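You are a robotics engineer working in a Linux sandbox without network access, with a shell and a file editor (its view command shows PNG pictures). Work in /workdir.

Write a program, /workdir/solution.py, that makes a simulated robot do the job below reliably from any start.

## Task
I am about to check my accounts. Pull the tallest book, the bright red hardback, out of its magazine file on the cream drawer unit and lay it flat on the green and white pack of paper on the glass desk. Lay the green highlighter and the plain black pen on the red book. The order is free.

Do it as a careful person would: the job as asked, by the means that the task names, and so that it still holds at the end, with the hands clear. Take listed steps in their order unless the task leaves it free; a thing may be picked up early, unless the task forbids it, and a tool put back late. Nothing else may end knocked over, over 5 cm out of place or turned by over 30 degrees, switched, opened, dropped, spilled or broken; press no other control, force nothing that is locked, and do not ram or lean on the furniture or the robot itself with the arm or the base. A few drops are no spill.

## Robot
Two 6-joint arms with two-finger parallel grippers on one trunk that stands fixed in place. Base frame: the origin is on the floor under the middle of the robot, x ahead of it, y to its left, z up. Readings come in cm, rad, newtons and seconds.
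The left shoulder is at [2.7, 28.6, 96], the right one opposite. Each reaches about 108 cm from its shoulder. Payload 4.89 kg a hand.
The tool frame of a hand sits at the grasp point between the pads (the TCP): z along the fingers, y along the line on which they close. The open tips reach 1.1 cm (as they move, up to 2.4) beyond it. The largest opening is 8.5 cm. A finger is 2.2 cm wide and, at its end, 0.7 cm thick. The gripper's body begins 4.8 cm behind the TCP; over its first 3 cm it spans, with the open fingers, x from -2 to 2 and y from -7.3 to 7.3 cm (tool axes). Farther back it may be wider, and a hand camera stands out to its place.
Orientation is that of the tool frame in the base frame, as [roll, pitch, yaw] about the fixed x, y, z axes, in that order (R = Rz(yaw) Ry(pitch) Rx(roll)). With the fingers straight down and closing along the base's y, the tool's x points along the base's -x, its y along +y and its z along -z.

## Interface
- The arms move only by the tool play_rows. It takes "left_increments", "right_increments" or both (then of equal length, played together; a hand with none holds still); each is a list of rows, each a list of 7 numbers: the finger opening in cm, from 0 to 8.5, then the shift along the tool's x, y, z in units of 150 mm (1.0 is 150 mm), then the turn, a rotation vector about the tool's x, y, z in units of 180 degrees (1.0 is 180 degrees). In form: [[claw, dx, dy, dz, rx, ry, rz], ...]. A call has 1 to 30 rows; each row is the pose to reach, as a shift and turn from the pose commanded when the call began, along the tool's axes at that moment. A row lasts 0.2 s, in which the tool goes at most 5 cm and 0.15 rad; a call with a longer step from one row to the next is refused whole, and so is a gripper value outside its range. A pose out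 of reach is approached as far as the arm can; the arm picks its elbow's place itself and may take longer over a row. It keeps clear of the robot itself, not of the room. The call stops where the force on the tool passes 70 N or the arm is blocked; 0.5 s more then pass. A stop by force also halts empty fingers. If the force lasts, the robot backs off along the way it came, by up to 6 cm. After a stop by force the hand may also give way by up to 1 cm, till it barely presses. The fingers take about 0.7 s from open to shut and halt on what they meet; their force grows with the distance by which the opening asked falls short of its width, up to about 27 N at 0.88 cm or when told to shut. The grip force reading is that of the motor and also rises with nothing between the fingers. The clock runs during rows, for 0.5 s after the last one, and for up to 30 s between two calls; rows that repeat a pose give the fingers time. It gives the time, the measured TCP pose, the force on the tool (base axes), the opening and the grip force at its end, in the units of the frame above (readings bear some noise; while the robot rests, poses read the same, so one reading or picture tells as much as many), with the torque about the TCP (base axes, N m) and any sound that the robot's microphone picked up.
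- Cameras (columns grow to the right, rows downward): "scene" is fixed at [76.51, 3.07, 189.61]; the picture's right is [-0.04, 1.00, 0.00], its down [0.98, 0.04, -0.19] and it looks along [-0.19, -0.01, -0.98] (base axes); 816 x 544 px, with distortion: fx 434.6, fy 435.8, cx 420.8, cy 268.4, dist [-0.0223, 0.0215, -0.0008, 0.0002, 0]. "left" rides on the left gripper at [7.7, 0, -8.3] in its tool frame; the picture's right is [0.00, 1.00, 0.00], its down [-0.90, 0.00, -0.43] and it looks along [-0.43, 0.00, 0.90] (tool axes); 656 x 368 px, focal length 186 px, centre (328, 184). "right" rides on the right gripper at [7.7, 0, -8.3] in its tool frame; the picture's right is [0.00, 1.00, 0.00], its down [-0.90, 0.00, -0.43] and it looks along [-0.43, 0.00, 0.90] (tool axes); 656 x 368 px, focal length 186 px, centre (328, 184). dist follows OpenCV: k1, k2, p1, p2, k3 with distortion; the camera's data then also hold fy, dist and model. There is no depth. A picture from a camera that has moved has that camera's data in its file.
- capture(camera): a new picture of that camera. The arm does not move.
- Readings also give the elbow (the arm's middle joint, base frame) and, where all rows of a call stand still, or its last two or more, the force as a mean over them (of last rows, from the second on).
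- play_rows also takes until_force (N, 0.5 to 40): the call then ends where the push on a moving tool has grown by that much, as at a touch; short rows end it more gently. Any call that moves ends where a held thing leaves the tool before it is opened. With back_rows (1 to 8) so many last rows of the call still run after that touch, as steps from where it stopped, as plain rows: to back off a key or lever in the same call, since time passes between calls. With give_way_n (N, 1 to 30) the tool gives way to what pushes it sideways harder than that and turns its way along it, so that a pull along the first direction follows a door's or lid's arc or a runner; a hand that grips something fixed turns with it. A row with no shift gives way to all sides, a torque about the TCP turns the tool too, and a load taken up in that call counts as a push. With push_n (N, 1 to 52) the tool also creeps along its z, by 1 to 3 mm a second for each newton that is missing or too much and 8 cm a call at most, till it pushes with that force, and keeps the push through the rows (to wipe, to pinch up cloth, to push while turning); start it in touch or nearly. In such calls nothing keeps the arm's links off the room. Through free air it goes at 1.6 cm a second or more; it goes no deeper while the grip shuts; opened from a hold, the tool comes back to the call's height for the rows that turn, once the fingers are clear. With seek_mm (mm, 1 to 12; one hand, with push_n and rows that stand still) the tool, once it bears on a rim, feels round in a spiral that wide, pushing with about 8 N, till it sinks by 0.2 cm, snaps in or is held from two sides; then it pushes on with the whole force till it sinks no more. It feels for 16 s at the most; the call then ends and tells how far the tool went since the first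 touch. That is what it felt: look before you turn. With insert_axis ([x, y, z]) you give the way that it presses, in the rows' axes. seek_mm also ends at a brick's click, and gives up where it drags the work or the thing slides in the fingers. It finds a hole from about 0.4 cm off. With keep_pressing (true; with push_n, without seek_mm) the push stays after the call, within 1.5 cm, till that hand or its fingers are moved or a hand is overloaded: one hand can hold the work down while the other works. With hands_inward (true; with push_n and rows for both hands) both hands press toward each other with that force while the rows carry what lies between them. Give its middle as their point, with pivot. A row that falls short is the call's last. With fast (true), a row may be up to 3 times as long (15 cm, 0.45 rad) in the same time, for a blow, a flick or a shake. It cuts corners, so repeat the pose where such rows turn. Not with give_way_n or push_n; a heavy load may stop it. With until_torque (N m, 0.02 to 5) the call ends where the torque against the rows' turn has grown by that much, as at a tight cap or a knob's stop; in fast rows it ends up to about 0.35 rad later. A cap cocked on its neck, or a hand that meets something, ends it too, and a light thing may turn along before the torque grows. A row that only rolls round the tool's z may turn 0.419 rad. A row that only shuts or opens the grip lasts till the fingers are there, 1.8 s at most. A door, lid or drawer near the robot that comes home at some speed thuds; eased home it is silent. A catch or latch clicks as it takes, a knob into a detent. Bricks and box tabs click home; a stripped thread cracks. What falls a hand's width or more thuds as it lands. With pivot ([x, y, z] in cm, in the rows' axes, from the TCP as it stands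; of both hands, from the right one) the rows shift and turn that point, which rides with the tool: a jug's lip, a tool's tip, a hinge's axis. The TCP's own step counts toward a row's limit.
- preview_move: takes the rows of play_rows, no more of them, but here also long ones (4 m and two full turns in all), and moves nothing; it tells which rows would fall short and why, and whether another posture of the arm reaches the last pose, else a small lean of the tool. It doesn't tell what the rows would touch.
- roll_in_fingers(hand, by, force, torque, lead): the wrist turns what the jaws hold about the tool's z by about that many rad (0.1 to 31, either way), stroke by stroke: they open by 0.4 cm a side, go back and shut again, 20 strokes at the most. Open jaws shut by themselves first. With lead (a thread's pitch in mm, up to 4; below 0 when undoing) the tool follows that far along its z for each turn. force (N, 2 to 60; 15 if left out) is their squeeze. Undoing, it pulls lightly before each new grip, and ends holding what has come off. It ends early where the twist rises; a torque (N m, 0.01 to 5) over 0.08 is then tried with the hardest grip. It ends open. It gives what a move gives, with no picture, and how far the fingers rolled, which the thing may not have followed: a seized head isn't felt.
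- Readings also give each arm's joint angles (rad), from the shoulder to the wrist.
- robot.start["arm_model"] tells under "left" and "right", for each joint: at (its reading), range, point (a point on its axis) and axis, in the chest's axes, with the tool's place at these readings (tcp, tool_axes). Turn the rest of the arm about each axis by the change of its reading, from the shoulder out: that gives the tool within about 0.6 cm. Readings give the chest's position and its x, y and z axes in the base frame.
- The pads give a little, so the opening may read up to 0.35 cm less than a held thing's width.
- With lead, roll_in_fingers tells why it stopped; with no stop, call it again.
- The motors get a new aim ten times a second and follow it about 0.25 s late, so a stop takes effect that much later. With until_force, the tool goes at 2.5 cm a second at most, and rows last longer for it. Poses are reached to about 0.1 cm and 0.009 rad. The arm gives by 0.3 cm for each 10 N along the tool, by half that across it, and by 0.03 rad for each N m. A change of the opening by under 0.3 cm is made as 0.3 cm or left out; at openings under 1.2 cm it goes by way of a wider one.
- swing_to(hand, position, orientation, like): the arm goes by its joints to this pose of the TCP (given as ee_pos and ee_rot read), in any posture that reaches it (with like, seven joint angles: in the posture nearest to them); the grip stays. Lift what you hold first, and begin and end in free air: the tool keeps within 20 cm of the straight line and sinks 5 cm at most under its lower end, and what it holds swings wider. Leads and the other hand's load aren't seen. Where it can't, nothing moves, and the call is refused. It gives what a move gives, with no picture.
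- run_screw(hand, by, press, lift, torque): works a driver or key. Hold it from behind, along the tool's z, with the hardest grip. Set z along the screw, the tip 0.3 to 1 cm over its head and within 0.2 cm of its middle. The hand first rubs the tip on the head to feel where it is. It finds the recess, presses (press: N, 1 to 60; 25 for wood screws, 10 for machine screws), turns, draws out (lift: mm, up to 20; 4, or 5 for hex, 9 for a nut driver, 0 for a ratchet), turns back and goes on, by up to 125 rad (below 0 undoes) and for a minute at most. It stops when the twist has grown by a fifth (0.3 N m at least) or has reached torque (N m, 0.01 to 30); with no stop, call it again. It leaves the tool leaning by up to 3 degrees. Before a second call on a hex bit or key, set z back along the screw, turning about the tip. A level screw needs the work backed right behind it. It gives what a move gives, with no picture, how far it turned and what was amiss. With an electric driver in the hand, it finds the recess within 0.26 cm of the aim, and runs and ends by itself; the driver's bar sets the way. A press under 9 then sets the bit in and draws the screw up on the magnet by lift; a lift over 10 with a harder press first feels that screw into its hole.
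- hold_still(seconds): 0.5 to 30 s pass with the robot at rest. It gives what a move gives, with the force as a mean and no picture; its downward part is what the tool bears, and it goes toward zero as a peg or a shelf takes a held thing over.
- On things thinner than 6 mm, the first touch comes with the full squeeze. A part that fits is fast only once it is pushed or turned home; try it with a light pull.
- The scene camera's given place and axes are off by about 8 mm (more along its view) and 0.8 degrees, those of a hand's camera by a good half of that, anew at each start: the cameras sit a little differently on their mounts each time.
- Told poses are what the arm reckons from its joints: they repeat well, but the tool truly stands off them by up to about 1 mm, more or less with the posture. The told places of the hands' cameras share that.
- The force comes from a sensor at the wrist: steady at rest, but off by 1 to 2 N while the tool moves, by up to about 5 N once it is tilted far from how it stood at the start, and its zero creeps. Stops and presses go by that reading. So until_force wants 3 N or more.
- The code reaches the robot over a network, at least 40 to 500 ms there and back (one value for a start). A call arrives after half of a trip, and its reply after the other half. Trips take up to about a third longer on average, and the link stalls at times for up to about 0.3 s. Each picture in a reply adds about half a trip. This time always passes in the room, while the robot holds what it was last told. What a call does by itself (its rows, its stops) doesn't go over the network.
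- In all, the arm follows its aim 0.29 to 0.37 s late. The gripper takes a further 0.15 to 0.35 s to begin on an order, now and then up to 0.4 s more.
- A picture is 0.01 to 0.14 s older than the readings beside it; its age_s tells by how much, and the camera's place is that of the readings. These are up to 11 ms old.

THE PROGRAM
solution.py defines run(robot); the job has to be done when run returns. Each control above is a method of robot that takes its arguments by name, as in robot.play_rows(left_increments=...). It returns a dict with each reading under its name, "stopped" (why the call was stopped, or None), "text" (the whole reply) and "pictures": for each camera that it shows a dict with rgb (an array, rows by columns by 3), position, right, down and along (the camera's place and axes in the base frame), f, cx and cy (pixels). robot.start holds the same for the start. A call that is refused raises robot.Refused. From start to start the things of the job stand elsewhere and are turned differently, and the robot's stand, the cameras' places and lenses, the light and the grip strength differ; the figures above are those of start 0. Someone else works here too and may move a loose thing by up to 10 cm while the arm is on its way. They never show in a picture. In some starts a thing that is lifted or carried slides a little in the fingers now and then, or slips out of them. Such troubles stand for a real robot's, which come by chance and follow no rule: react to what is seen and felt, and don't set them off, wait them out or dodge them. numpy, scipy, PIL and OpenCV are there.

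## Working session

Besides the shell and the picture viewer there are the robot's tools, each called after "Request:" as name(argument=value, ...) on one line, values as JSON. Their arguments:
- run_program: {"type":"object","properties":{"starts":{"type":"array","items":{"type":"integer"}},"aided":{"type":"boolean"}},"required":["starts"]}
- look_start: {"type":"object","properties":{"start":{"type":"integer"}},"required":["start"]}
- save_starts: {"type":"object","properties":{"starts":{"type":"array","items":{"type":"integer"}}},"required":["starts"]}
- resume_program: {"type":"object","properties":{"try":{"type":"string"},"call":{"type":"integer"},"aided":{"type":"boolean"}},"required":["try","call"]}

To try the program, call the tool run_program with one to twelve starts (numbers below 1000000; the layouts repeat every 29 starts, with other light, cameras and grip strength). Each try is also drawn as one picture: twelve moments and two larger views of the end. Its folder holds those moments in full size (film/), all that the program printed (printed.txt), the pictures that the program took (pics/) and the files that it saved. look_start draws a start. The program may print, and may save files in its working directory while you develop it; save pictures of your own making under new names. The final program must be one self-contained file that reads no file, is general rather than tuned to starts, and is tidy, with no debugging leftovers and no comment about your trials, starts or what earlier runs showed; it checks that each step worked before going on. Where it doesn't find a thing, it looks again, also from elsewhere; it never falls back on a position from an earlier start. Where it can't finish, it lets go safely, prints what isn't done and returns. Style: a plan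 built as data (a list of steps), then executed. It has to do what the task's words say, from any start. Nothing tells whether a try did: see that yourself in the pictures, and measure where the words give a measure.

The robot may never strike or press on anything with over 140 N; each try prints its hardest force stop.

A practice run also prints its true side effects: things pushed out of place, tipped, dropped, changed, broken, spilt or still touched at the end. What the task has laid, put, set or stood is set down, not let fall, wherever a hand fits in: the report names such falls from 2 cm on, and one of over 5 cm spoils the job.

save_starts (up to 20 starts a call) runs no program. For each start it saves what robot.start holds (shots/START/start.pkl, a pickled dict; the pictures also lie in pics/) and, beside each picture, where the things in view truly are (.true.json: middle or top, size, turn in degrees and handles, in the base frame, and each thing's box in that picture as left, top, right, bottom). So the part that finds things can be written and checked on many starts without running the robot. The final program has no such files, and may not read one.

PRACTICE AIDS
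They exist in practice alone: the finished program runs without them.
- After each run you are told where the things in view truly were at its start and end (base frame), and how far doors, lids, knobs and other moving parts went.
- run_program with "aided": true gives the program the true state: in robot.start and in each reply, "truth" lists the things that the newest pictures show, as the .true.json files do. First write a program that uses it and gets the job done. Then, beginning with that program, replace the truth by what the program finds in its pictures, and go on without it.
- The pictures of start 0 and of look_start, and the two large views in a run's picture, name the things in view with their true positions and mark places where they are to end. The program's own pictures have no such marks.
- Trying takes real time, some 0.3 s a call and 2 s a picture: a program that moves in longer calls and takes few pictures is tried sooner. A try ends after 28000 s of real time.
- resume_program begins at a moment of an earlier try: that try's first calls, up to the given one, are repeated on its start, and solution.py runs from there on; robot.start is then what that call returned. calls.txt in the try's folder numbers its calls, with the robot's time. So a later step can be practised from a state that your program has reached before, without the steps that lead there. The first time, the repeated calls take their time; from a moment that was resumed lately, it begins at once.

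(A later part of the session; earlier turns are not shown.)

Request:
run_program(starts=[1010,1011,1012,1013,1014,1015,1016,1017,1018,1019])

```text
start 1010: the program ran to its end; ended at 379 s after 149 calls; force stops 0; side effects: none; picture: runs/019_start1010/film.png
truly, at the start (base frame, cm): red hardback notebook middle [89.0, -7.8, 86.4], turned 0.0 degrees; ream of paper middle [51.7, 10.0, 82.6], turned -84.0 degrees; plain black pen middle [66.1, -23.8, 69.7], turned -176.0 degrees; highlighter middle [68.0, 9.4, 80.8], turned 89.0 degrees
truly, at the end (base frame, cm): red hardback notebook middle [52.0, 10.0, 86.0], turned -174.0 degrees; ream of paper middle [51.7, 10.0, 82.6], turned -84.0 degrees; plain black pen middle [52.8, 5.5, 87.4], turned 5.0 degrees; highlighter middle [51.6, 14.3, 87.6], turned -174.0 degrees; computer mouse middle [63.0, 47.0, 82.2], turned -82.0 degrees
truly, parts that move: computer power button slides from 0 (shut) to 2 (open) mm: -0 at the start, -0 to -0 on the way, -0 at the end; dial turns from 0 (shut) to 355 (open) degrees: 0 at the start, 0 to 0 on the way, 0 at the end; yellow order book cover turns from 0 (shut) to 185 (open) degrees: -0 at the start, -0 to -0 on the way, -0 at the end; red hardback notebook cover turns from 0 (shut) to 185 (open) degrees: -0 at the start, -0 to 0.1 on the way, -0 at the end; maroon notebook cover turns from 0 (shut) to 180 (open) degrees: 0 at the start, 0 to 0 on the way, 0 at the end; lilac notebook cover turns from 0 (shut) to 180 (open) degrees: 0 at the start, 0 to 0 on the way, 0 at the end; white notebook cover turns from 0 (shut) to 180 (open) degrees: 0 at the start, 0 to 0 on the way, 0 at the end; red diary cover turns from 0 (shut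) to 185 (open) degrees: -0 at the start, -0 to -0 on the way, -0 at the end
Done.

start 1011: the program ran to its end; ended at 304 s after 131 calls; force stops 0; side effects: none; picture: runs/019_start1011/film.png
truly, at the start (base frame, cm): red hardback notebook middle [94.0, -12.8, 86.4], turned 0.0 degrees; ream of paper middle [55.0, 13.0, 82.6], turned 0.0 degrees; plain black pen middle [68.2, -16.2, 69.7], turned -119.0 degrees; highlighter middle [79.7, -1.0, 80.8], turned 69.0 degrees
truly, at the end (base frame, cm): red hardback notebook middle [55.0, 13.0, 86.0], turned 90.0 degrees; ream of paper middle [55.0, 13.0, 82.6], turned 0.0 degrees; plain black pen middle [59.5, 13.1, 87.4], turned -90.0 degrees; highlighter middle [50.6, 12.8, 87.6], turned 90.0 degrees
truly, parts that move: dial turns from 0 (shut) to 355 (open) degrees: 0 at the start, 0 to 0 on the way, 0 at the end; computer power button slides from 0 (shut) to 2 (open) mm: -0 at the start, -0 to -0 on the way, -0 at the end; red hardback notebook cover turns from 0 (shut) to 185 (open) degrees: -0 at the start, -0 to -0 on the way, -0 at the end; maroon notebook cover turns from 0 (shut) to 180 (open) degrees: 0 at the start, 0 to 0 on the way, 0 at the end; lilac notebook cover turns from 0 (shut) to 180 (open) degrees: 0 at the start, 0 to 0 on the way, 0 at the end; white notebook cover turns from 0 (shut) to 180 (open) degrees: 0 at the start, 0 to 0 on the way, 0 at the end; tablet cover turns from 0 (shut) to 180 (open) degrees: -0 at the start, -0 to -0 on the way, -0 at the end; red diary cover turns from 0 (shut) to 185 (open) degrees: -0 at the start, -0 to -0 on the way, -0 at the end
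Done.

start 1012: the program ran to its end; ended at 317 s after 134 calls; force stops 0; side effects: none; picture: runs/019_start1012/film.png
truly, at the start (base frame, cm): red hardback notebook middle [89.0, -2.8, 86.4], turned 0.0 degrees; ream of paper middle [50.0, 23.0, 82.6], turned 0.0 degrees; plain black pen middle [68.8, -15.5, 69.7], turned -126.0 degrees; highlighter middle [73.9, 14.0, 80.8], turned -139.0 degrees
truly, at the end (base frame, cm): red hardback notebook middle [49.9, 23.2, 86.0], turned 90.0 degrees; ream of paper middle [50.0, 23.0, 82.6], turned 0.0 degrees; plain black pen middle [54.5, 23.2, 87.4], turned -90.0 degrees; highlighter middle [45.5, 24.0, 87.6], turned -90.0 degrees; computer mouse middle [63.0, 52.0, 82.2], turned -82.0 degrees; mouse mat middle [62.5, 51.5, 80.2], turned -90.0 degrees
truly, parts that move: dial turns from 0 (shut) to 355 (open) degrees: 0 at the start, 0 to 0 on the way, 0 at the end; red hardback notebook cover turns from 0 (shut) to 185 (open) degrees: -0 at the start, -0 to 0.1 on the way, -0 at the end; maroon notebook cover turns from 0 (shut) to 180 (open) degrees: 0 at the start, 0 to 0.1 on the way, 0.1 at the end; lilac notebook cover turns from 0 (shut) to 180 (open) degrees: 0 at the start, 0 to 0 on the way, 0 at the end; white notebook cover turns from 0 (shut) to 180 (open) degrees: 0 at the start, 0 to 0 on the way, 0 at the end; tablet cover turns from 0 (shut) to 180 (open) degrees: -0 at the start, -0 to -0 on the way, -0 at the end; red diary cover turns from 0 (shut) to 185 (open) degrees: -0 at the start, -0 to -0 on the way, -0 at the end; yellow order book cover turns from 0 (shut) to 185 (open) degrees: -0 at the start, -0 to -0 on the way, -0 at the end
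Done.

start 1013: the program ran to its end; ended at 262 s after 131 calls; force stops 0; side effects: none; picture: runs/019_start1013/film.png
truly, at the start (base frame, cm): red hardback notebook middle [89.0, -7.8, 86.4], turned 0.0 degrees; ream of paper middle [50.0, 18.0, 82.6], turned 0.0 degrees; plain black pen middle [69.0, -19.1, 69.7], turned -151.0 degrees; highlighter middle [76.1, 14.1, 80.8], turned 10.0 degrees
truly, at the end (base frame, cm): red hardback notebook middle [50.0, 17.8, 86.0], turned 90.0 degrees; ream of paper middle [50.0, 18.0, 82.6], turned 0.0 degrees; plain black pen middle [54.7, 17.9, 87.4], turned -90.0 degrees; highlighter middle [45.6, 17.3, 87.6], turned 90.0 degrees; computer mouse middle [63.0, 47.0, 82.2], turned -82.0 degrees
truly, parts that move: dial turns from 0 (shut) to 355 (open) degrees: 0 at the start, 0 to 0 on the way, 0 at the end; computer power button slides from 0 (shut) to 2 (open) mm: -0 at the start, -0 to -0 on the way, -0 at the end; red hardback notebook cover turns from 0 (shut) to 185 (open) degrees: -0 at the start, -0 to -0 on the way, -0 at the end; maroon notebook cover turns from 0 (shut) to 180 (open) degrees: 0 at the start, 0 to 0 on the way, 0 at the end; lilac notebook cover turns from 0 (shut) to 180 (open) degrees: 0 at the start, 0 to 0 on the way, 0 at the end; white notebook cover turns from 0 (shut) to 180 (open) degrees: 0 at the start, 0 to 0 on the way, 0 at the end; tablet cover turns from 0 (shut) to 180 (open) degrees: -0 at the start, -0 to -0 on the way, -0 at the end; red diary cover turns from 0 (shut) to 185 (open) degrees: -0 at the start, -0 to -0 on the way, -0 at the end
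Done.

start 1014: the program ran to its end; ended at 293 s after 130 calls; force stops 0; side effects: none; picture: runs/019_start1014/film.png
truly, at the start (base frame, cm): red hardback notebook middle [89.0, -2.8, 86.4], turned 0.0 degrees; ream of paper middle [50.0, 23.0, 82.6], turned 0.0 degrees; plain black pen middle [67.4, -7.4, 69.7], turned -33.0 degrees; highlighter middle [79.0, 13.5, 80.8], turned 52.0 degrees
truly, at the end (base frame, cm): red hardback notebook middle [49.9, 22.5, 86.0], turned 89.0 degrees; ream of paper middle [50.0, 23.0, 82.6], turned 0.0 degrees; plain black pen middle [54.6, 22.4, 87.4], turned 89.0 degrees; highlighter middle [45.6, 22.0, 87.6], turned 89.0 degrees; computer mouse middle [63.0, 52.0, 82.2], turned -82.0 degrees; mouse mat middle [62.5, 51.5, 80.2], turned -90.0 degrees
truly, parts that move: dial turns from 0 (shut) to 355 (open) degrees: 0 at the start, 0 to 0 on the way, 0 at the end; computer power button slides from 0 (shut) to 2 (open) mm: -0 at the start, -0 to -0 on the way, -0 at the end; red hardback notebook cover turns from 0 (shut) to 185 (open) degrees: -0 at the start, -0 to -0 on the way, -0 at the end; maroon notebook cover turns from 0 (shut) to 180 (open) degrees: 0 at the start, 0 to 0 on the way, 0 at the end; lilac notebook cover turns from 0 (shut) to 180 (open) degrees: 0 at the start, 0 to 0 on the way, 0 at the end; white notebook cover turns from 0 (shut) to 180 (open) degrees: 0 at the start, 0 to 0 on the way, 0 at the end; tablet cover turns from 0 (shut) to 180 (open) degrees: -0 at the start, -0 to -0 on the way, -0 at the end; red diary cover turns from 0 (shut) to 185 (open) degrees: -0 at the start, -0 to -0 on the way, -0 at the end
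Done.

start 1015: the program ran to its end; ended at 295 s after 132 calls; force stops 0; side effects: none; picture: runs/019_start1015/film.png
truly, at the start (base frame, cm): red hardback notebook middle [89.0, -7.8, 86.4], turned 0.0 degrees; ream of paper middle [50.0, 18.0, 82.6], turned 0.0 degrees; plain black pen middle [68.9, -19.1, 69.7], turned 73.0 degrees; highlighter middle [81.4, 7.2, 80.8], turned 51.0 degrees
truly, at the end (base frame, cm): red hardback notebook middle [49.9, 17.7, 86.0], turned 90.0 degrees; ream of paper middle [50.0, 18.0, 82.6], turned 0.0 degrees; plain black pen middle [54.7, 18.2, 87.4], turned 90.0 degrees; highlighter middle [45.7, 18.2, 87.6], turned -90.0 degrees; computer mouse middle [63.0, 47.0, 82.2], turned -82.0 degrees
truly, parts that move: dial turns from 0 (shut) to 355 (open) degrees: 0 at the start, 0 to 0 on the way, 0 at the end; computer power button slides from 0 (shut) to 2 (open) mm: -0 at the start, -0 to -0 on the way, -0 at the end; red hardback notebook cover turns from 0 (shut) to 185 (open) degrees: -0 at the start, -0 to -0 on the way, -0 at the end; maroon notebook cover turns from 0 (shut) to 180 (open) degrees: 0 at the start, 0 to 0 on the way, 0 at the end; lilac notebook cover turns from 0 (shut) to 180 (open) degrees: 0 at the start, 0 to 0 on the way, 0 at the end; white notebook cover turns from 0 (shut) to 180 (open) degrees: 0 at the start, 0 to 0 on the way, 0 at the end; tablet cover turns from 0 (shut) to 180 (open) degrees: -0 at the start, -0 to -0 on the way, -0 at the end; red diary cover turns from 0 (shut) to 185 (open) degrees: -0 at the start, -0 to -0 on the way, -0 at the end
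Done.

start 1016: the program ran to its end; ended at 278 s after 135 calls; force stops 0; side effects: none; picture: runs/019_start1016/film.png
truly, at the start (base frame, cm): red hardback notebook middle [89.0, -2.8, 86.4], turned 0.0 degrees; ream of paper middle [53.2, 13.9, 82.6], turned -90.0 degrees; plain black pen middle [65.3, -11.3, 69.7], turned 82.0 degrees; highlighter middle [75.1, 7.3, 80.8], turned 158.0 degrees
truly, at the end (base frame, cm): red hardback notebook middle [53.5, 13.9, 86.0], turned 180.0 degrees; ream of paper middle [53.2, 13.9, 82.6], turned -90.0 degrees; plain black pen middle [53.2, 9.3, 87.4], turned -180.0 degrees; highlighter middle [53.9, 18.3, 87.6], turned 180.0 degrees; computer mouse middle [63.0, 52.0, 82.2], turned -82.0 degrees; mouse mat middle [62.5, 51.5, 80.2], turned -90.0 degrees
truly, parts that move: dial turns from 0 (shut) to 355 (open) degrees: 0 at the start, 0 to 0 on the way, 0 at the end; computer power button slides from 0 (shut) to 2 (open) mm: -0 at the start, -0 to -0 on the way, -0 at the end; red hardback notebook cover turns from 0 (shut) to 185 (open) degrees: -0 at the start, -0 to 0.5 on the way, -0 at the end; maroon notebook cover turns from 0 (shut) to 180 (open) degrees: 0 at the start, 0 to 0 on the way, 0 at the end; lilac notebook cover turns from 0 (shut) to 180 (open) degrees: 0 at the start, 0 to 0 on the way, 0 at the end; white notebook cover turns from 0 (shut) to 180 (open) degrees: 0 at the start, 0 to 0 on the way, 0 at the end; red diary cover turns from 0 (shut) to 185 (open) degrees: -0 at the start, -0 to -0 on the way, -0 at the end; pink exercise book cover turns from 0 (shut) to 185 (open) degrees: -0 at the start, -0 to -0 on the way, -0 at the end
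Done.

start 1017: the program ran to its end; ended at 288 s after 136 calls; force stops 0; side effects: none; picture: runs/019_start1017/film.png
truly, at the start (base frame, cm): red hardback notebook middle [89.0, -12.8, 86.4], turned 0.0 degrees; ream of paper middle [52.3, 7.5, 82.6], turned -82.0 degrees; plain black pen middle [63.4, -16.7, 69.7], turned -65.0 degrees; highlighter middle [73.0, -5.5, 80.8], turned 172.0 degrees
truly, at the end (base frame, cm): red hardback notebook middle [52.8, 7.7, 86.0], turned -172.0 degrees; ream of paper middle [52.3, 7.5, 82.6], turned -82.0 degrees; plain black pen middle [53.3, 3.0, 87.4], turned 8.0 degrees; highlighter middle [51.8, 12.0, 87.6], turned 8.0 degrees
truly, parts that move: yellow order book cover turns from 0 (shut) to 185 (open) degrees: -0 at the start, -0 to -0 on the way, -0 at the end; computer power button slides from 0 (shut) to 2 (open) mm: -0 at the start, -0 to -0 on the way, -0 at the end; dial turns from 0 (shut) to 355 (open) degrees: 0 at the start, 0 to 0 on the way, 0 at the end; red hardback notebook cover turns from 0 (shut) to 185 (open) degrees: -0 at the start, -0 to 0.1 on the way, -0 at the end; maroon notebook cover turns from 0 (shut) to 180 (open) degrees: 0 at the start, 0 to 0 on the way, 0 at the end; lilac notebook cover turns from 0 (shut) to 180 (open) degrees: 0 at the start, 0 to 0 on the way, 0 at the end; white notebook cover turns from 0 (shut) to 180 (open) degrees: 0 at the start, 0 to 0 on the way, 0 at the end; red diary cover turns from 0 (shut) to 185 (open) degrees: -0 at the start, -0 to -0 on the way, -0 at the end
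Done.

start 1018: the program ran to its end; ended at 293 s after 144 calls; force stops 0; side effects: none; picture: runs/019_start1018/film.png
truly, at the start (base frame, cm): red hardback notebook middle [89.0, -7.8, 86.4], turned 0.0 degrees; ream of paper middle [53.2, 17.9, 82.6], turned 92.0 degrees; plain black pen middle [66.5, -23.9, 69.7], turned 161.0 degrees; highlighter middle [76.3, 8.1, 80.8], turned -88.0 degrees
truly, at the end (base frame, cm): red hardback notebook middle [53.8, 17.9, 86.0], turned -178.0 degrees; ream of paper middle [53.2, 17.9, 82.6], turned 92.0 degrees; plain black pen middle [54.4, 13.3, 87.4], turned 2.0 degrees; highlighter middle [54.6, 22.4, 87.6], turned -178.0 degrees; computer mouse middle [63.0, 47.0, 82.2], turned -82.0 degrees
truly, parts that move: dial turns from 0 (shut) to 355 (open) degrees: 0 at the start, 0 to 0 on the way, 0 at the end; computer power button slides from 0 (shut) to 2 (open) mm: -0 at the start, -0 to -0 on the way, -0 at the end; red hardback notebook cover turns from 0 (shut) to 185 (open) degrees: -0 at the start, -0 to -0 on the way, -0 at the end; maroon notebook cover turns from 0 (shut) to 180 (open) degrees: 0 at the start, 0 to 0 on the way, 0 at the end; lilac notebook cover turns from 0 (shut) to 180 (open) degrees: 0 at the start, 0 to 0 on the way, 0 at the end; white notebook cover turns from 0 (shut) to 180 (open) degrees: 0 at the start, 0 to 0 on the way, 0 at the end; tablet cover turns from 0 (shut) to 180 (open) degrees: -0 at the start, -0 to -0 on the way, -0 at the end; red diary cover turns from 0 (shut) to 185 (open) degrees: -0 at the start, -0 to -0 on the way, -0 at the end
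Done.

start 1019: the program ran to its end; ended at 319 s after 140 calls; force stops 0; side effects: none; picture: runs/019_start1019/film.png
truly, at the start (base frame, cm): red hardback notebook middle [94.0, -2.8, 86.4], turned 0.0 degrees; ream of paper middle [55.0, 23.0, 82.6], turned 0.0 degrees; plain black pen middle [70.9, -8.6, 69.7], turned -141.0 degrees; highlighter middle [86.0, 7.4, 80.8], turned -72.0 degrees
truly, at the end (base frame, cm): red hardback notebook middle [54.8, 22.9, 86.0], turned 90.0 degrees; ream of paper middle [55.0, 23.0, 82.6], turned 0.0 degrees; plain black pen middle [59.8, 22.7, 87.4], turned -89.0 degrees; highlighter middle [50.7, 22.3, 87.6], turned 91.0 degrees
truly, parts that move: dial turns from 0 (shut) to 355 (open) degrees: 0 at the start, 0 to 0 on the way, 0 at the end; computer power button slides from 0 (shut) to 2 (open) mm: -0 at the start, -0 to -0 on the way, -0 at the end; red hardback notebook cover turns from 0 (shut) to 185 (open) degrees: -0 at the start, -0 to -0 on the way, -0 at the end; maroon notebook cover turns from 0 (shut) to 180 (open) degrees: 0 at the start, 0 to 0 on the way, 0 at the end; lilac notebook cover turns from 0 (shut) to 180 (open) degrees: 0 at the start, 0 to 0 on the way, 0 at the end; white notebook cover turns from 0 (shut) to 180 (open) degrees: 0 at the start, 0 to 0 on the way, 0 at the end; tablet cover turns from 0 (shut) to 180 (open) degrees: -0 at the start, -0 to -0 on the way, -0 at the end; red diary cover turns from 0 (shut) to 185 (open) degrees: -0 at the start, -0 to -0 on the way, -0 at the end
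Done.
```

```bash
cd /workdir; for d in runs/019_start*; do echo "== $d"; cat $d/printed.txt; done
```

```text
== runs/019_start1010
Done.
== runs/019_start1011
Done.
== runs/019_start1012
Done.
== runs/019_start1013
Done.
== runs/019_start1014
Done.
== runs/019_start1015
Done.
== runs/019_start1016
Done.
== runs/019_start1017
Done.
== runs/019_start1018
Done.
== runs/019_start1019
Done.
```

Request:
run_program(starts=[1020,1021,1022,1023,1024,1025,1026,1027,1028,1029])

```text
start 1020: the program ran to its end; ended at 308 s after 132 calls; force stops 0; side effects: none; picture: runs/020_start1020/film.png
truly, at the start (base frame, cm): red hardback notebook middle [94.0, -2.8, 86.4], turned 0.0 degrees; ream of paper middle [55.0, 23.0, 82.6], turned 0.0 degrees; plain black pen middle [74.0, -12.9, 69.7], turned 157.0 degrees; highlighter middle [82.7, 14.5, 80.8], turned 117.0 degrees
truly, at the end (base frame, cm): red hardback notebook middle [54.8, 23.1, 86.0], turned 90.0 degrees; ream of paper middle [55.0, 23.0, 82.6], turned 0.0 degrees; plain black pen middle [59.5, 23.0, 87.4], turned -90.0 degrees; highlighter middle [50.5, 23.4, 87.6], turned -90.0 degrees
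truly, parts that move: dial turns from 0 (shut) to 355 (open) degrees: 0 at the start, 0 to 0 on the way, 0 at the end; red hardback notebook cover turns from 0 (shut) to 185 (open) degrees: -0 at the start, -0 to -0 on the way, -0 at the end; maroon notebook cover turns from 0 (shut) to 180 (open) degrees: 0 at the start, 0 to 0 on the way, 0 at the end; lilac notebook cover turns from 0 (shut) to 180 (open) degrees: 0 at the start, 0 to 0.3 on the way, 0.3 at the end; white notebook cover turns from 0 (shut) to 180 (open) degrees: 0 at the start, 0 to 0 on the way, 0 at the end; tablet cover turns from 0 (shut) to 180 (open) degrees: -0 at the start, -0 to -0 on the way, -0 at the end; red diary cover turns from 0 (shut) to 185 (open) degrees: -0 at the start, -0 to -0 on the way, -0 at the end; pink exercise book cover turns from 0 (shut) to 185 (open) degrees: -0 at the start, -0 to -0 on the way, -0 at the end
Done.

start 1021: the program ran to its end; ended at 280 s after 131 calls; force stops 0; side effects: none; picture: runs/020_start1021/film.png
truly, at the start (base frame, cm): red hardback notebook middle [94.0, -12.8, 86.4], turned 0.0 degrees; ream of paper middle [55.0, 13.0, 82.6], turned 0.0 degrees; plain black pen middle [72.5, -12.6, 69.7], turned -82.0 degrees; highlighter middle [81.4, -2.9, 80.8], turned 121.0 degrees
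truly, at the end (base frame, cm): red hardback notebook middle [54.8, 13.1, 86.0], turned 90.0 degrees; ream of paper middle [55.0, 13.0, 82.6], turned 0.0 degrees; plain black pen middle [59.7, 13.0, 87.4], turned -90.0 degrees; highlighter middle [50.6, 13.3, 87.6], turned -90.0 degrees
truly, parts that move: dial turns from 0 (shut) to 355 (open) degrees: 0 at the start, 0 to 0 on the way, 0 at the end; computer power button slides from 0 (shut) to 2 (open) mm: -0 at the start, -0 to -0 on the way, -0 at the end; red hardback notebook cover turns from 0 (shut) to 185 (open) degrees: -0 at the start, -0 to -0 on the way, -0 at the end; maroon notebook cover turns from 0 (shut) to 180 (open) degrees: 0 at the start, 0 to 0 on the way, 0 at the end; lilac notebook cover turns from 0 (shut) to 180 (open) degrees: 0 at the start, 0 to 0 on the way, 0 at the end; white notebook cover turns from 0 (shut) to 180 (open) degrees: 0 at the start, 0 to 0 on the way, 0 at the end; tablet cover turns from 0 (shut) to 180 (open) degrees: -0 at the start, -0 to -0 on the way, -0 at the end; red diary cover turns from 0 (shut) to 185 (open) degrees: -0 at the start, -0 to -0 on the way, -0 at the end
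Done.

start 1022: the program ran to its end; ended at 299 s after 140 calls; force stops 0; side effects: none; picture: runs/020_start1022/film.png
truly, at the start (base frame, cm): red hardback notebook middle [94.0, -12.8, 86.4], turned 0.0 degrees; ream of paper middle [56.5, 11.5, 82.6], turned 91.0 degrees; plain black pen middle [71.8, -20.7, 69.7], turned -56.0 degrees; highlighter middle [80.6, 2.4, 80.8], turned 16.0 degrees
truly, at the end (base frame, cm): red hardback notebook middle [57.1, 11.3, 86.0], turned -179.0 degrees; ream of paper middle [56.5, 11.5, 82.6], turned 91.0 degrees; plain black pen middle [57.2, 6.8, 87.4], turned -179.0 degrees; highlighter middle [57.6, 15.8, 87.6], turned -179.0 degrees
truly, parts that move: dial turns from 0 (shut) to 355 (open) degrees: 0 at the start, 0 to 0 on the way, 0 at the end; computer power button slides from 0 (shut) to 2 (open) mm: -0 at the start, -0 to -0 on the way, -0 at the end; red hardback notebook cover turns from 0 (shut) to 185 (open) degrees: -0 at the start, -0 to -0 on the way, -0 at the end; maroon notebook cover turns from 0 (shut) to 180 (open) degrees: 0 at the start, 0 to 0 on the way, 0 at the end; lilac notebook cover turns from 0 (shut) to 180 (open) degrees: 0 at the start, 0 to 0 on the way, 0 at the end; white notebook cover turns from 0 (shut) to 180 (open) degrees: 0 at the start, 0 to 0 on the way, 0 at the end; red diary cover turns from 0 (shut) to 185 (open) degrees: -0 at the start, -0 to -0 on the way, -0 at the end; tablet cover turns from 0 (shut) to 180 (open) degrees: -0 at the start, -0 to -0 on the way, -0 at the end
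Done.

start 1023: the program ran to its end; ended at 282 s after 131 calls; force stops 0; side effects: none; picture: runs/020_start1023/film.png
truly, at the start (base frame, cm): red hardback notebook middle [89.0, -7.8, 86.4], turned 0.0 degrees; ream of paper middle [50.0, 18.0, 82.6], turned 0.0 degrees; plain black pen middle [66.2, -11.6, 69.7], turned 37.0 degrees; highlighter middle [74.3, 2.7, 80.8], turned 151.0 degrees
truly, at the end (base frame, cm): red hardback notebook middle [50.0, 17.9, 86.0], turned 90.0 degrees; ream of paper middle [50.0, 18.0, 82.6], turned 0.0 degrees; plain black pen middle [54.8, 18.2, 87.4], turned 90.0 degrees; highlighter middle [45.9, 18.3, 87.6], turned -90.0 degrees; computer mouse middle [63.0, 47.0, 82.2], turned -82.0 degrees
truly, parts that move: dial turns from 0 (shut) to 355 (open) degrees: 0 at the start, 0 to 0 on the way, 0 at the end; computer power button slides from 0 (shut) to 2 (open) mm: -0 at the start, -0 to -0 on the way, -0 at the end; red hardback notebook cover turns from 0 (shut) to 185 (open) degrees: -0 at the start, -0 to 0.1 on the way, -0 at the end; maroon notebook cover turns from 0 (shut) to 180 (open) degrees: 0 at the start, 0 to 0 on the way, 0 at the end; lilac notebook cover turns from 0 (shut) to 180 (open) degrees: 0 at the start, 0 to 0 on the way, 0 at the end; white notebook cover turns from 0 (shut) to 180 (open) degrees: 0 at the start, 0 to 0 on the way, 0 at the end; tablet cover turns from 0 (shut) to 180 (open) degrees: -0 at the start, -0 to -0 on the way, -0 at the end; red diary cover turns from 0 (shut) to 185 (open) degrees: -0 at the start, -0 to -0 on the way, -0 at the end
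Done.

start 1024: the program ran to its end; ended at 305 s after 145 calls; force stops 0; side effects: none; picture: runs/020_start1024/film.png
truly, at the start (base frame, cm): red hardback notebook middle [89.0, -7.8, 86.4], turned 0.0 degrees; ream of paper middle [50.0, 6.3, 82.6], turned 179.0 degrees; plain black pen middle [70.6, -7.5, 69.7], turned -87.0 degrees; highlighter middle [81.1, 11.1, 80.8], turned -104.0 degrees; mobile phone middle [75.0, 25.7, 80.5], turned -115.0 degrees
truly, at the end (base frame, cm): red hardback notebook middle [50.0, 6.2, 86.0], turned 89.0 degrees; ream of paper middle [50.0, 6.3, 82.6], turned 179.0 degrees; plain black pen middle [54.7, 5.9, 87.3], turned -92.0 degrees; highlighter middle [45.6, 6.9, 87.6], turned -91.0 degrees; computer mouse middle [63.0, 47.0, 82.2], turned -82.0 degrees
truly, parts that move: computer power button slides from 0 (shut) to 2 (open) mm: -0 at the start, -0 to -0 on the way, -0 at the end; dial turns from 0 (shut) to 355 (open) degrees: 0 at the start, 0 to 0 on the way, 0 at the end; yellow order book cover turns from 0 (shut) to 185 (open) degrees: -0 at the start, -0 to -0 on the way, -0 at the end; red hardback notebook cover turns from 0 (shut) to 185 (open) degrees: -0 at the start, -0 to -0 on the way, -0 at the end; maroon notebook cover turns from 0 (shut) to 180 (open) degrees: 0 at the start, 0 to 0 on the way, 0 at the end; lilac notebook cover turns from 0 (shut) to 180 (open) degrees: 0 at the start, 0 to 0 on the way, 0 at the end; white notebook cover turns from 0 (shut) to 180 (open) degrees: 0 at the start, 0 to 0 on the way, 0 at the end; red diary cover turns from 0 (shut) to 185 (open) degrees: -0 at the start, -0 to -0 on the way, -0 at the end
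Done.

start 1025: the program ran to its end; ended at 322 s after 132 calls; force stops 0; side effects: none; picture: runs/020_start1025/film.png
truly, at the start (base frame, cm): red hardback notebook middle [94.0, -12.8, 86.4], turned 0.0 degrees; ream of paper middle [55.0, 13.0, 82.6], turned 0.0 degrees; plain black pen middle [72.9, -11.3, 69.7], turned -143.0 degrees; highlighter middle [71.0, -3.5, 80.8], turned 142.0 degrees
truly, at the end (base frame, cm): red hardback notebook middle [54.8, 13.1, 86.0], turned 90.0 degrees; ream of paper middle [55.0, 13.0, 82.6], turned 0.0 degrees; plain black pen middle [59.5, 13.4, 87.4], turned -88.0 degrees; highlighter middle [50.4, 13.4, 87.6], turned -90.0 degrees
truly, parts that move: dial turns from 0 (shut) to 355 (open) degrees: 0 at the start, 0 to 0 on the way, 0 at the end; computer power button slides from 0 (shut) to 2 (open) mm: -0 at the start, -0 to -0 on the way, -0 at the end; red hardback notebook cover turns from 0 (shut) to 185 (open) degrees: -0 at the start, -0 to -0 on the way, -0 at the end; maroon notebook cover turns from 0 (shut) to 180 (open) degrees: 0 at the start, 0 to 0 on the way, 0 at the end; lilac notebook cover turns from 0 (shut) to 180 (open) degrees: 0 at the start, 0 to 0 on the way, 0 at the end; white notebook cover turns from 0 (shut) to 180 (open) degrees: 0 at the start, 0 to 0 on the way, 0 at the end; tablet cover turns from 0 (shut) to 180 (open) degrees: -0 at the start, -0 to -0 on the way, -0 at the end; red diary cover turns from 0 (shut) to 185 (open) degrees: -0 at the start, -0 to -0 on the way, -0 at the end
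Done.

start 1026: the program ran to its end; ended at 286 s after 132 calls; force stops 0; side effects: none; picture: runs/020_start1026/film.png
truly, at the start (base frame, cm): red hardback notebook middle [89.0, -12.8, 86.4], turned 0.0 degrees; ream of paper middle [50.0, 13.0, 82.6], turned 0.0 degrees; plain black pen middle [67.1, -13.1, 69.7], turned 93.0 degrees; highlighter middle [64.0, -4.7, 80.8], turned -20.0 degrees
truly, at the end (base frame, cm): red hardback notebook middle [49.9, 13.1, 86.0], turned 90.0 degrees; ream of paper middle [50.0, 13.0, 82.6], turned 0.0 degrees; plain black pen middle [54.7, 11.6, 87.4], turned -90.0 degrees; highlighter middle [45.7, 12.4, 87.6], turned 90.0 degrees
truly, parts that move: dial turns from 0 (shut) to 355 (open) degrees: 0 at the start, 0 to 0 on the way, 0 at the end; computer power button slides from 0 (shut) to 2 (open) mm: -0 at the start, -0 to -0 on the way, -0 at the end; red hardback notebook cover turns from 0 (shut) to 185 (open) degrees: -0 at the start, -0 to 0.1 on the way, -0 at the end; maroon notebook cover turns from 0 (shut) to 180 (open) degrees: 0 at the start, 0 to 0 on the way, 0 at the end; lilac notebook cover turns from 0 (shut) to 180 (open) degrees: 0 at the start, 0 to 0 on the way, 0 at the end; white notebook cover turns from 0 (shut) to 180 (open) degrees: 0 at the start, 0 to 0 on the way, 0 at the end; tablet cover turns from 0 (shut) to 180 (open) degrees: -0 at the start, -0 to -0 on the way, -0 at the end; red diary cover turns from 0 (shut) to 185 (open) degrees: -0 at the start, -0 to -0 on the way, -0 at the end
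Done.

start 1027: the program ran to its end; ended at 347 s after 148 calls; force stops 0; side effects: none; picture: runs/020_start1027/film.png
truly, at the start (base frame, cm): red hardback notebook middle [89.0, -12.8, 86.4], turned 0.0 degrees; ream of paper middle [52.0, 9.5, 82.6], turned -84.0 degrees; plain black pen middle [66.1, -18.2, 69.7], turned 160.0 degrees; highlighter middle [73.1, 5.3, 80.8], turned 63.0 degrees
truly, at the end (base frame, cm): red hardback notebook middle [52.3, 9.6, 86.0], turned -173.0 degrees; ream of paper middle [52.0, 9.5, 82.6], turned -84.0 degrees; plain black pen middle [52.6, 5.2, 87.4], turned 7.0 degrees; highlighter middle [52.0, 14.1, 87.6], turned -173.0 degrees
truly, parts that move: computer power button slides from 0 (shut) to 2 (open) mm: -0 at the start, -0 to -0 on the way, -0 at the end; dial turns from 0 (shut) to 355 (open) degrees: 0 at the start, 0 to 0 on the way, 0 at the end; red hardback notebook cover turns from 0 (shut) to 185 (open) degrees: -0 at the start, -0 to -0 on the way, -0 at the end; maroon notebook cover turns from 0 (shut) to 180 (open) degrees: 0 at the start, 0 to 0 on the way, 0 at the end; lilac notebook cover turns from 0 (shut) to 180 (open) degrees: 0 at the start, 0 to 0 on the way, 0 at the end; white notebook cover turns from 0 (shut) to 180 (open) degrees: 0 at the start, 0 to 0 on the way, 0 at the end; red diary cover turns from 0 (shut) to 185 (open) degrees: -0 at the start, -0 to -0 on the way, -0 at the end; phone side button slides from 0 (shut) to 1 (open) mm: -0 at the start, -0 to -0 on the way, -0 at the end
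Done.

start 1028: the program ran to its end; ended at 325 s after 134 calls; force stops 0; side effects: none; picture: runs/020_start1028/film.png
truly, at the start (base frame, cm): red hardback notebook middle [89.0, -7.8, 86.4], turned 0.0 degrees; ream of paper middle [49.3, 13.3, 82.6], turned 92.0 degrees; plain black pen middle [67.7, -22.5, 69.7], turned 121.0 degrees; highlighter middle [71.5, 11.0, 80.8], turned 122.0 degrees
truly, at the end (base frame, cm): red hardback notebook middle [49.3, 13.0, 86.0], turned -178.0 degrees; ream of paper middle [49.3, 13.3, 82.6], turned 92.0 degrees; plain black pen middle [49.2, 8.6, 87.4], turned 3.0 degrees; highlighter middle [48.6, 17.4, 87.6], turned 2.0 degrees; computer mouse middle [63.0, 47.0, 82.2], turned -82.0 degrees
truly, parts that move: computer power button slides from 0 (shut) to 2 (open) mm: -0 at the start, -0 to -0 on the way, -0 at the end; dial turns from 0 (shut) to 355 (open) degrees: 0 at the start, 0 to 0 on the way, 0 at the end; red hardback notebook cover turns from 0 (shut) to 185 (open) degrees: -0 at the start, -0 to -0 on the way, -0 at the end; maroon notebook cover turns from 0 (shut) to 180 (open) degrees: 0 at the start, 0 to 0 on the way, 0 at the end; lilac notebook cover turns from 0 (shut) to 180 (open) degrees: 0 at the start, 0 to 0 on the way, 0 at the end; white notebook cover turns from 0 (shut) to 180 (open) degrees: 0 at the start, 0 to 0 on the way, 0 at the end; red diary cover turns from 0 (shut) to 185 (open) degrees: -0 at the start, -0 to -0 on the way, -0 at the end; tablet cover turns from 0 (shut) to 180 (open) degrees: -0 at the start, -0 to -0 on the way, -0 at the end
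Done.

start 1029: the program ran to its end; ended at 361 s after 163 calls; force stops 0; side effects: none; picture: runs/020_start1029/film.png
truly, at the start (base frame, cm): red hardback notebook middle [89.0, -7.8, 86.4], turned 0.0 degrees; ream of paper middle [50.0, 18.0, 82.6], turned 0.0 degrees; plain black pen middle [64.2, -7.5, 69.7], turned -107.0 degrees; highlighter middle [73.0, 11.8, 80.8], turned -22.0 degrees
truly, at the end (base frame, cm): red hardback notebook middle [49.9, 17.7, 86.0], turned 90.0 degrees; ream of paper middle [50.0, 18.0, 82.6], turned 0.0 degrees; plain black pen middle [54.5, 17.9, 87.4], turned -91.0 degrees; highlighter middle [45.5, 16.9, 87.6], turned 90.0 degrees; computer mouse middle [63.0, 47.0, 82.2], turned -82.0 degrees
truly, parts that move: dial turns from 0 (shut) to 355 (open) degrees: 0 at the start, 0 to 0 on the way, 0 at the end; computer power button slides from 0 (shut) to 2 (open) mm: -0 at the start, -0 to -0 on the way, -0 at the end; red hardback notebook cover turns from 0 (shut) to 185 (open) degrees: -0 at the start, -0 to 0.3 on the way, -0 at the end; maroon notebook cover turns from 0 (shut) to 180 (open) degrees: 0 at the start, 0 to 0 on the way, 0 at the end; lilac notebook cover turns from 0 (shut) to 180 (open) degrees: 0 at the start, 0 to 0 on the way, 0 at the end; white notebook cover turns from 0 (shut) to 180 (open) degrees: 0 at the start, 0 to 0 on the way, 0 at the end; tablet cover turns from 0 (shut) to 180 (open) degrees: -0 at the start, -0 to -0 on the way, -0 at the end; red diary cover turns from 0 (shut) to 185 (open) degrees: -0 at the start, -0 to -0 on the way, -0 at the end
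Done.
```

```bash
cd /workdir; for d in runs/018_start* runs/020_start*; do echo "== $d: $(tr '\n' '|' < $d/printed.txt)"; done; echo; head -5 runs/020_start1029/calls.txt; echo; for d in runs/018_start* runs/019_start* runs/020_start*; do echo "$d: $(grep -c -i -E 'left the|leaves|slip|thud|blocked' $d/calls.txt)"; done; sed -n 1020,1109p solution.py
```

```text
== runs/018_start1000: Done.|
== runs/018_start1001: Done.|
== runs/018_start1002: Done.|
== runs/018_start1003: Done.|
== runs/018_start1004: Done.|
== runs/018_start1005: Done.|
== runs/018_start1006: lay the black pen on the book: stopped in row 6 (right hand): the held thing left the tool; the commanded pose is now the measured one|Done.|
== runs/018_start1007: Done.|
== runs/018_start1008: Done.|
== runs/018_start1009: Done.|
== runs/020_start1020: Done.|
== runs/020_start1021: Done.|
== runs/020_start1022: Done.|
== runs/020_start1023: Done.|
== runs/020_start1024: Done.|
== runs/020_start1025: Done.|
== runs/020_start1026: Done.|
== runs/020_start1027: Done.|
== runs/020_start1028: Done.|
== runs/020_start1029: Done.|

1 3.1 s play_rows
2 6.7 s play_rows
3 7.0 s capture
4 7.6 s capture
5 8.1 s capture

runs/018_start1000: 0
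runs/018_start1001: 0
runs/018_start1002: 0
runs/018_start1003: 0
runs/018_start1004: 0
runs/018_start1005: 0
runs/018_start1006: 0
runs/018_start1007: 0
runs/018_start1008: 0
runs/018_start1009: 0
runs/019_start1010: 0
runs/019_start1011: 0
runs/019_start1012: 0
runs/019_start1013: 0
runs/019_start1014: 0
runs/019_start1015: 0
runs/019_start1016: 0
runs/019_start1017: 0
runs/019_start1018: 0
runs/019_start1019: 0
runs/020_start1020: 0
runs/020_start1021: 0
runs/020_start1022: 0
runs/020_start1023: 0
runs/020_start1024: 0
runs/020_start1025: 0
runs/020_start1026: 0
runs/020_start1027: 0
runs/020_start1028: 0
runs/020_start1029: 0
            if on_cover and all(other.distance(body) > 0 for other in others):
                yield spot, Reach(side, stick_hold(spot, stick, pitch, offset, stick.width), stick.width + 1.4)

    place = choose(options(), lambda option: reach_leeway(job, option[1], ["book"]))
    if not place:
        raise Trouble(f"there is no place on the book for the {stick.name}")
    spot, reach = place
    held, goal = in_hand(stick_balls(spot, stick, 1.5), reach.low), reach.low.moved(5 * UP)
    over_desk = Pose(at_height(job.filed.point(-23, 14), goal.at[2] + 3), goal.axes)
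    if not job.boxes["desk"].covers(hand.pose.at) and job.room(hand, [over_desk], held) > 2.5:
        job.travel(hand, over_desk, held)
    job.travel(hand, goal, held)
    hand.refuge = None
    hand.expect_hold(stick.name, stick.width)
    hand.move(above(reach.low), step=1.0)
    if not hand.feel(-(LAST_DROP + 0.8) * UP, 3, step=0.15):
        raise Trouble(f"the book is not under the {stick.name}")
    hand.grip(reach.gap)
    go_up(hand)
    hand.grip(OPEN)
    job.laid.add(stick.name)


def stick_lies_on_book(job, stick):
    """Whether the stick was set down by hand, and shows on the book with both its ends over the cover."""
    cover = job.boxes["book"]
    spot = job.look_for(stick.pattern, cover, COVER_TOP + stick.width / 2, job.sides_for(job.book.at)[:1])
    job.boxes.pop(stick.name, None)
    if not spot:
        return False
    job.boxes[stick.name] = Box.around(spot, stick.length, stick.width, (COVER_TOP, COVER_TOP + stick.width))
    return stick.name in job.laid and bool(cover.covers(stick_balls(spot, stick, 0)[:, :3]).all())


# ---------------------------------------------------------------- the plan

# A step runs its actions, each a function with its further arguments, until its check holds.
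# The steps after a vital one cannot be done without it.
Step = namedtuple("Step", "name actions check vital", defaults=[None, False])
PLAN = [
    Step("find the pack of paper", [(find_pack,)], vital=True),
    Step("set up the left camera", [(calibrate, "left")]),
    Step("set up the right camera", [(calibrate, "right")]),
    Step("lay the red book on the pack", [(pull_book_out,), (stand_book,), (lower_book,)],
         check=(book_lies_on_pack,), vital=True),
    Step("centre the book on the pack", [(centre_book,)]),
    Step("lay the highlighter on the book", [(pick_up, HIGHLIGHTER), (lay_on_book, HIGHLIGHTER)],
         check=(stick_lies_on_book, HIGHLIGHTER)),
    Step("lay the black pen on the book", [(pick_up, PEN), (lay_on_book, PEN)],
         check=(stick_lies_on_book, PEN)),
]
ATTEMPTS = 5


def attempt(job, label, actions):
    """Run the actions; tells whether they got through, and leaves the hands empty if they did not."""
    try:
        return all(function(job, *arguments) is not False for function, *arguments in actions)
    except (Trouble, job.robot.Refused) as trouble:
        print(f"{label}: {trouble}")
        for hand in job.hands.values():
            job.let_go(hand)
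        return False


def holds(job, step):
    return attempt(job, step.name, [step.check])


def carry_out(job, step):
    for _ in range(ATTEMPTS):
        worked = attempt(job, step.name, step.actions)
        if holds(job, step) if step.check else worked:
            return True
    return False


def run(robot):
    job, done = Job(robot), []
    for step in PLAN:
        if carry_out(job, step):
            done.append(step.name)
        elif step.vital:
            break
    for step in PLAN:
        if step.name in done and step.check and not holds(job, step) and not carry_out(job, step):
            done.remove(step.name)
    attempt(job, "clear the hands", [(Job.park, side) for side in SIDE])
    undone = [step.name for step in PLAN if step.name not in done]
    print("Not done: " + "; ".join(undone) if undone else "Done.")
```

View /workdir/runs/020_start1029/film.png

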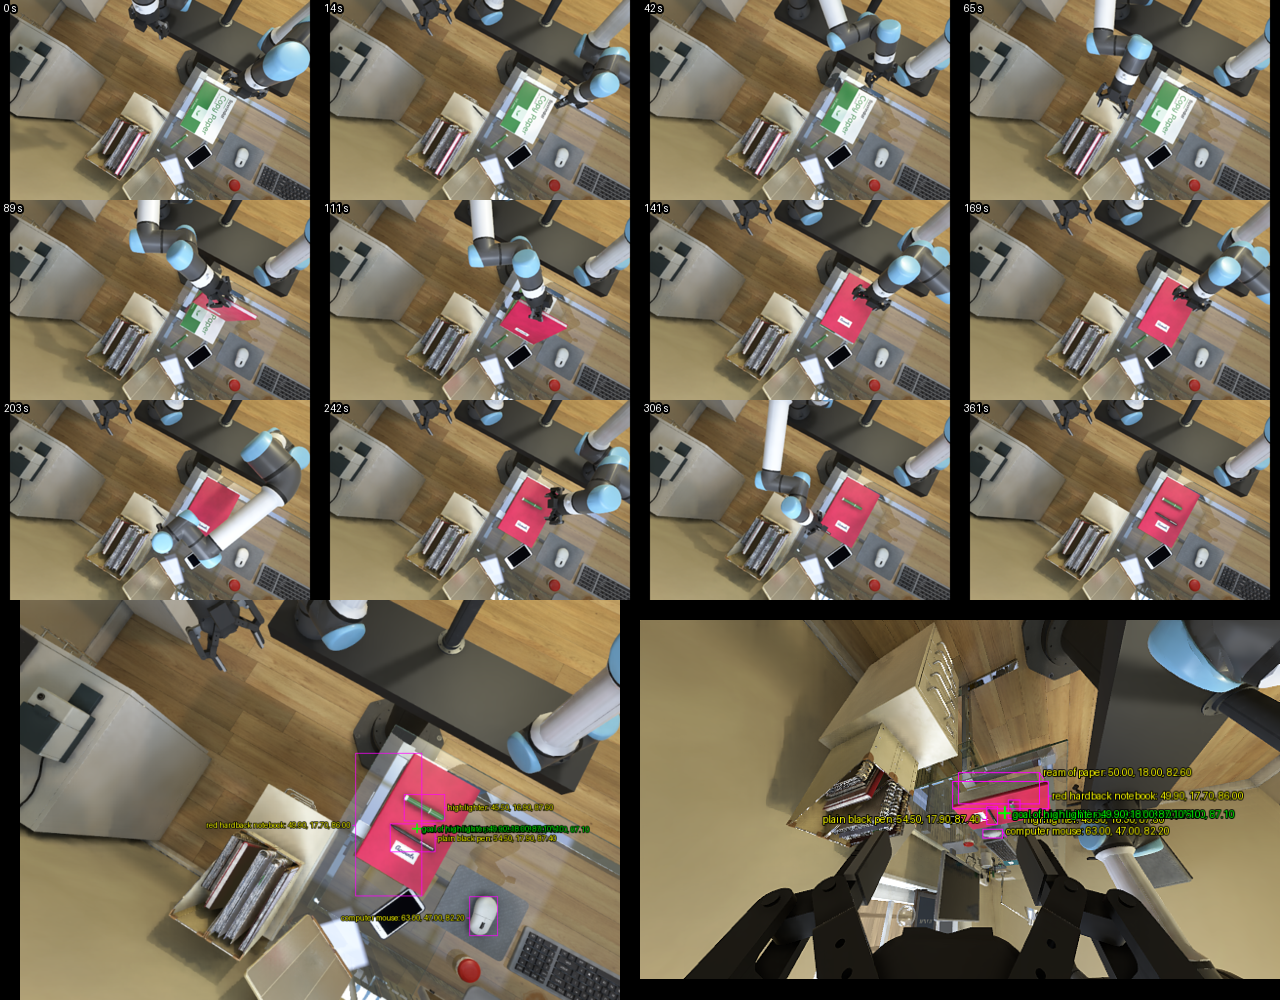

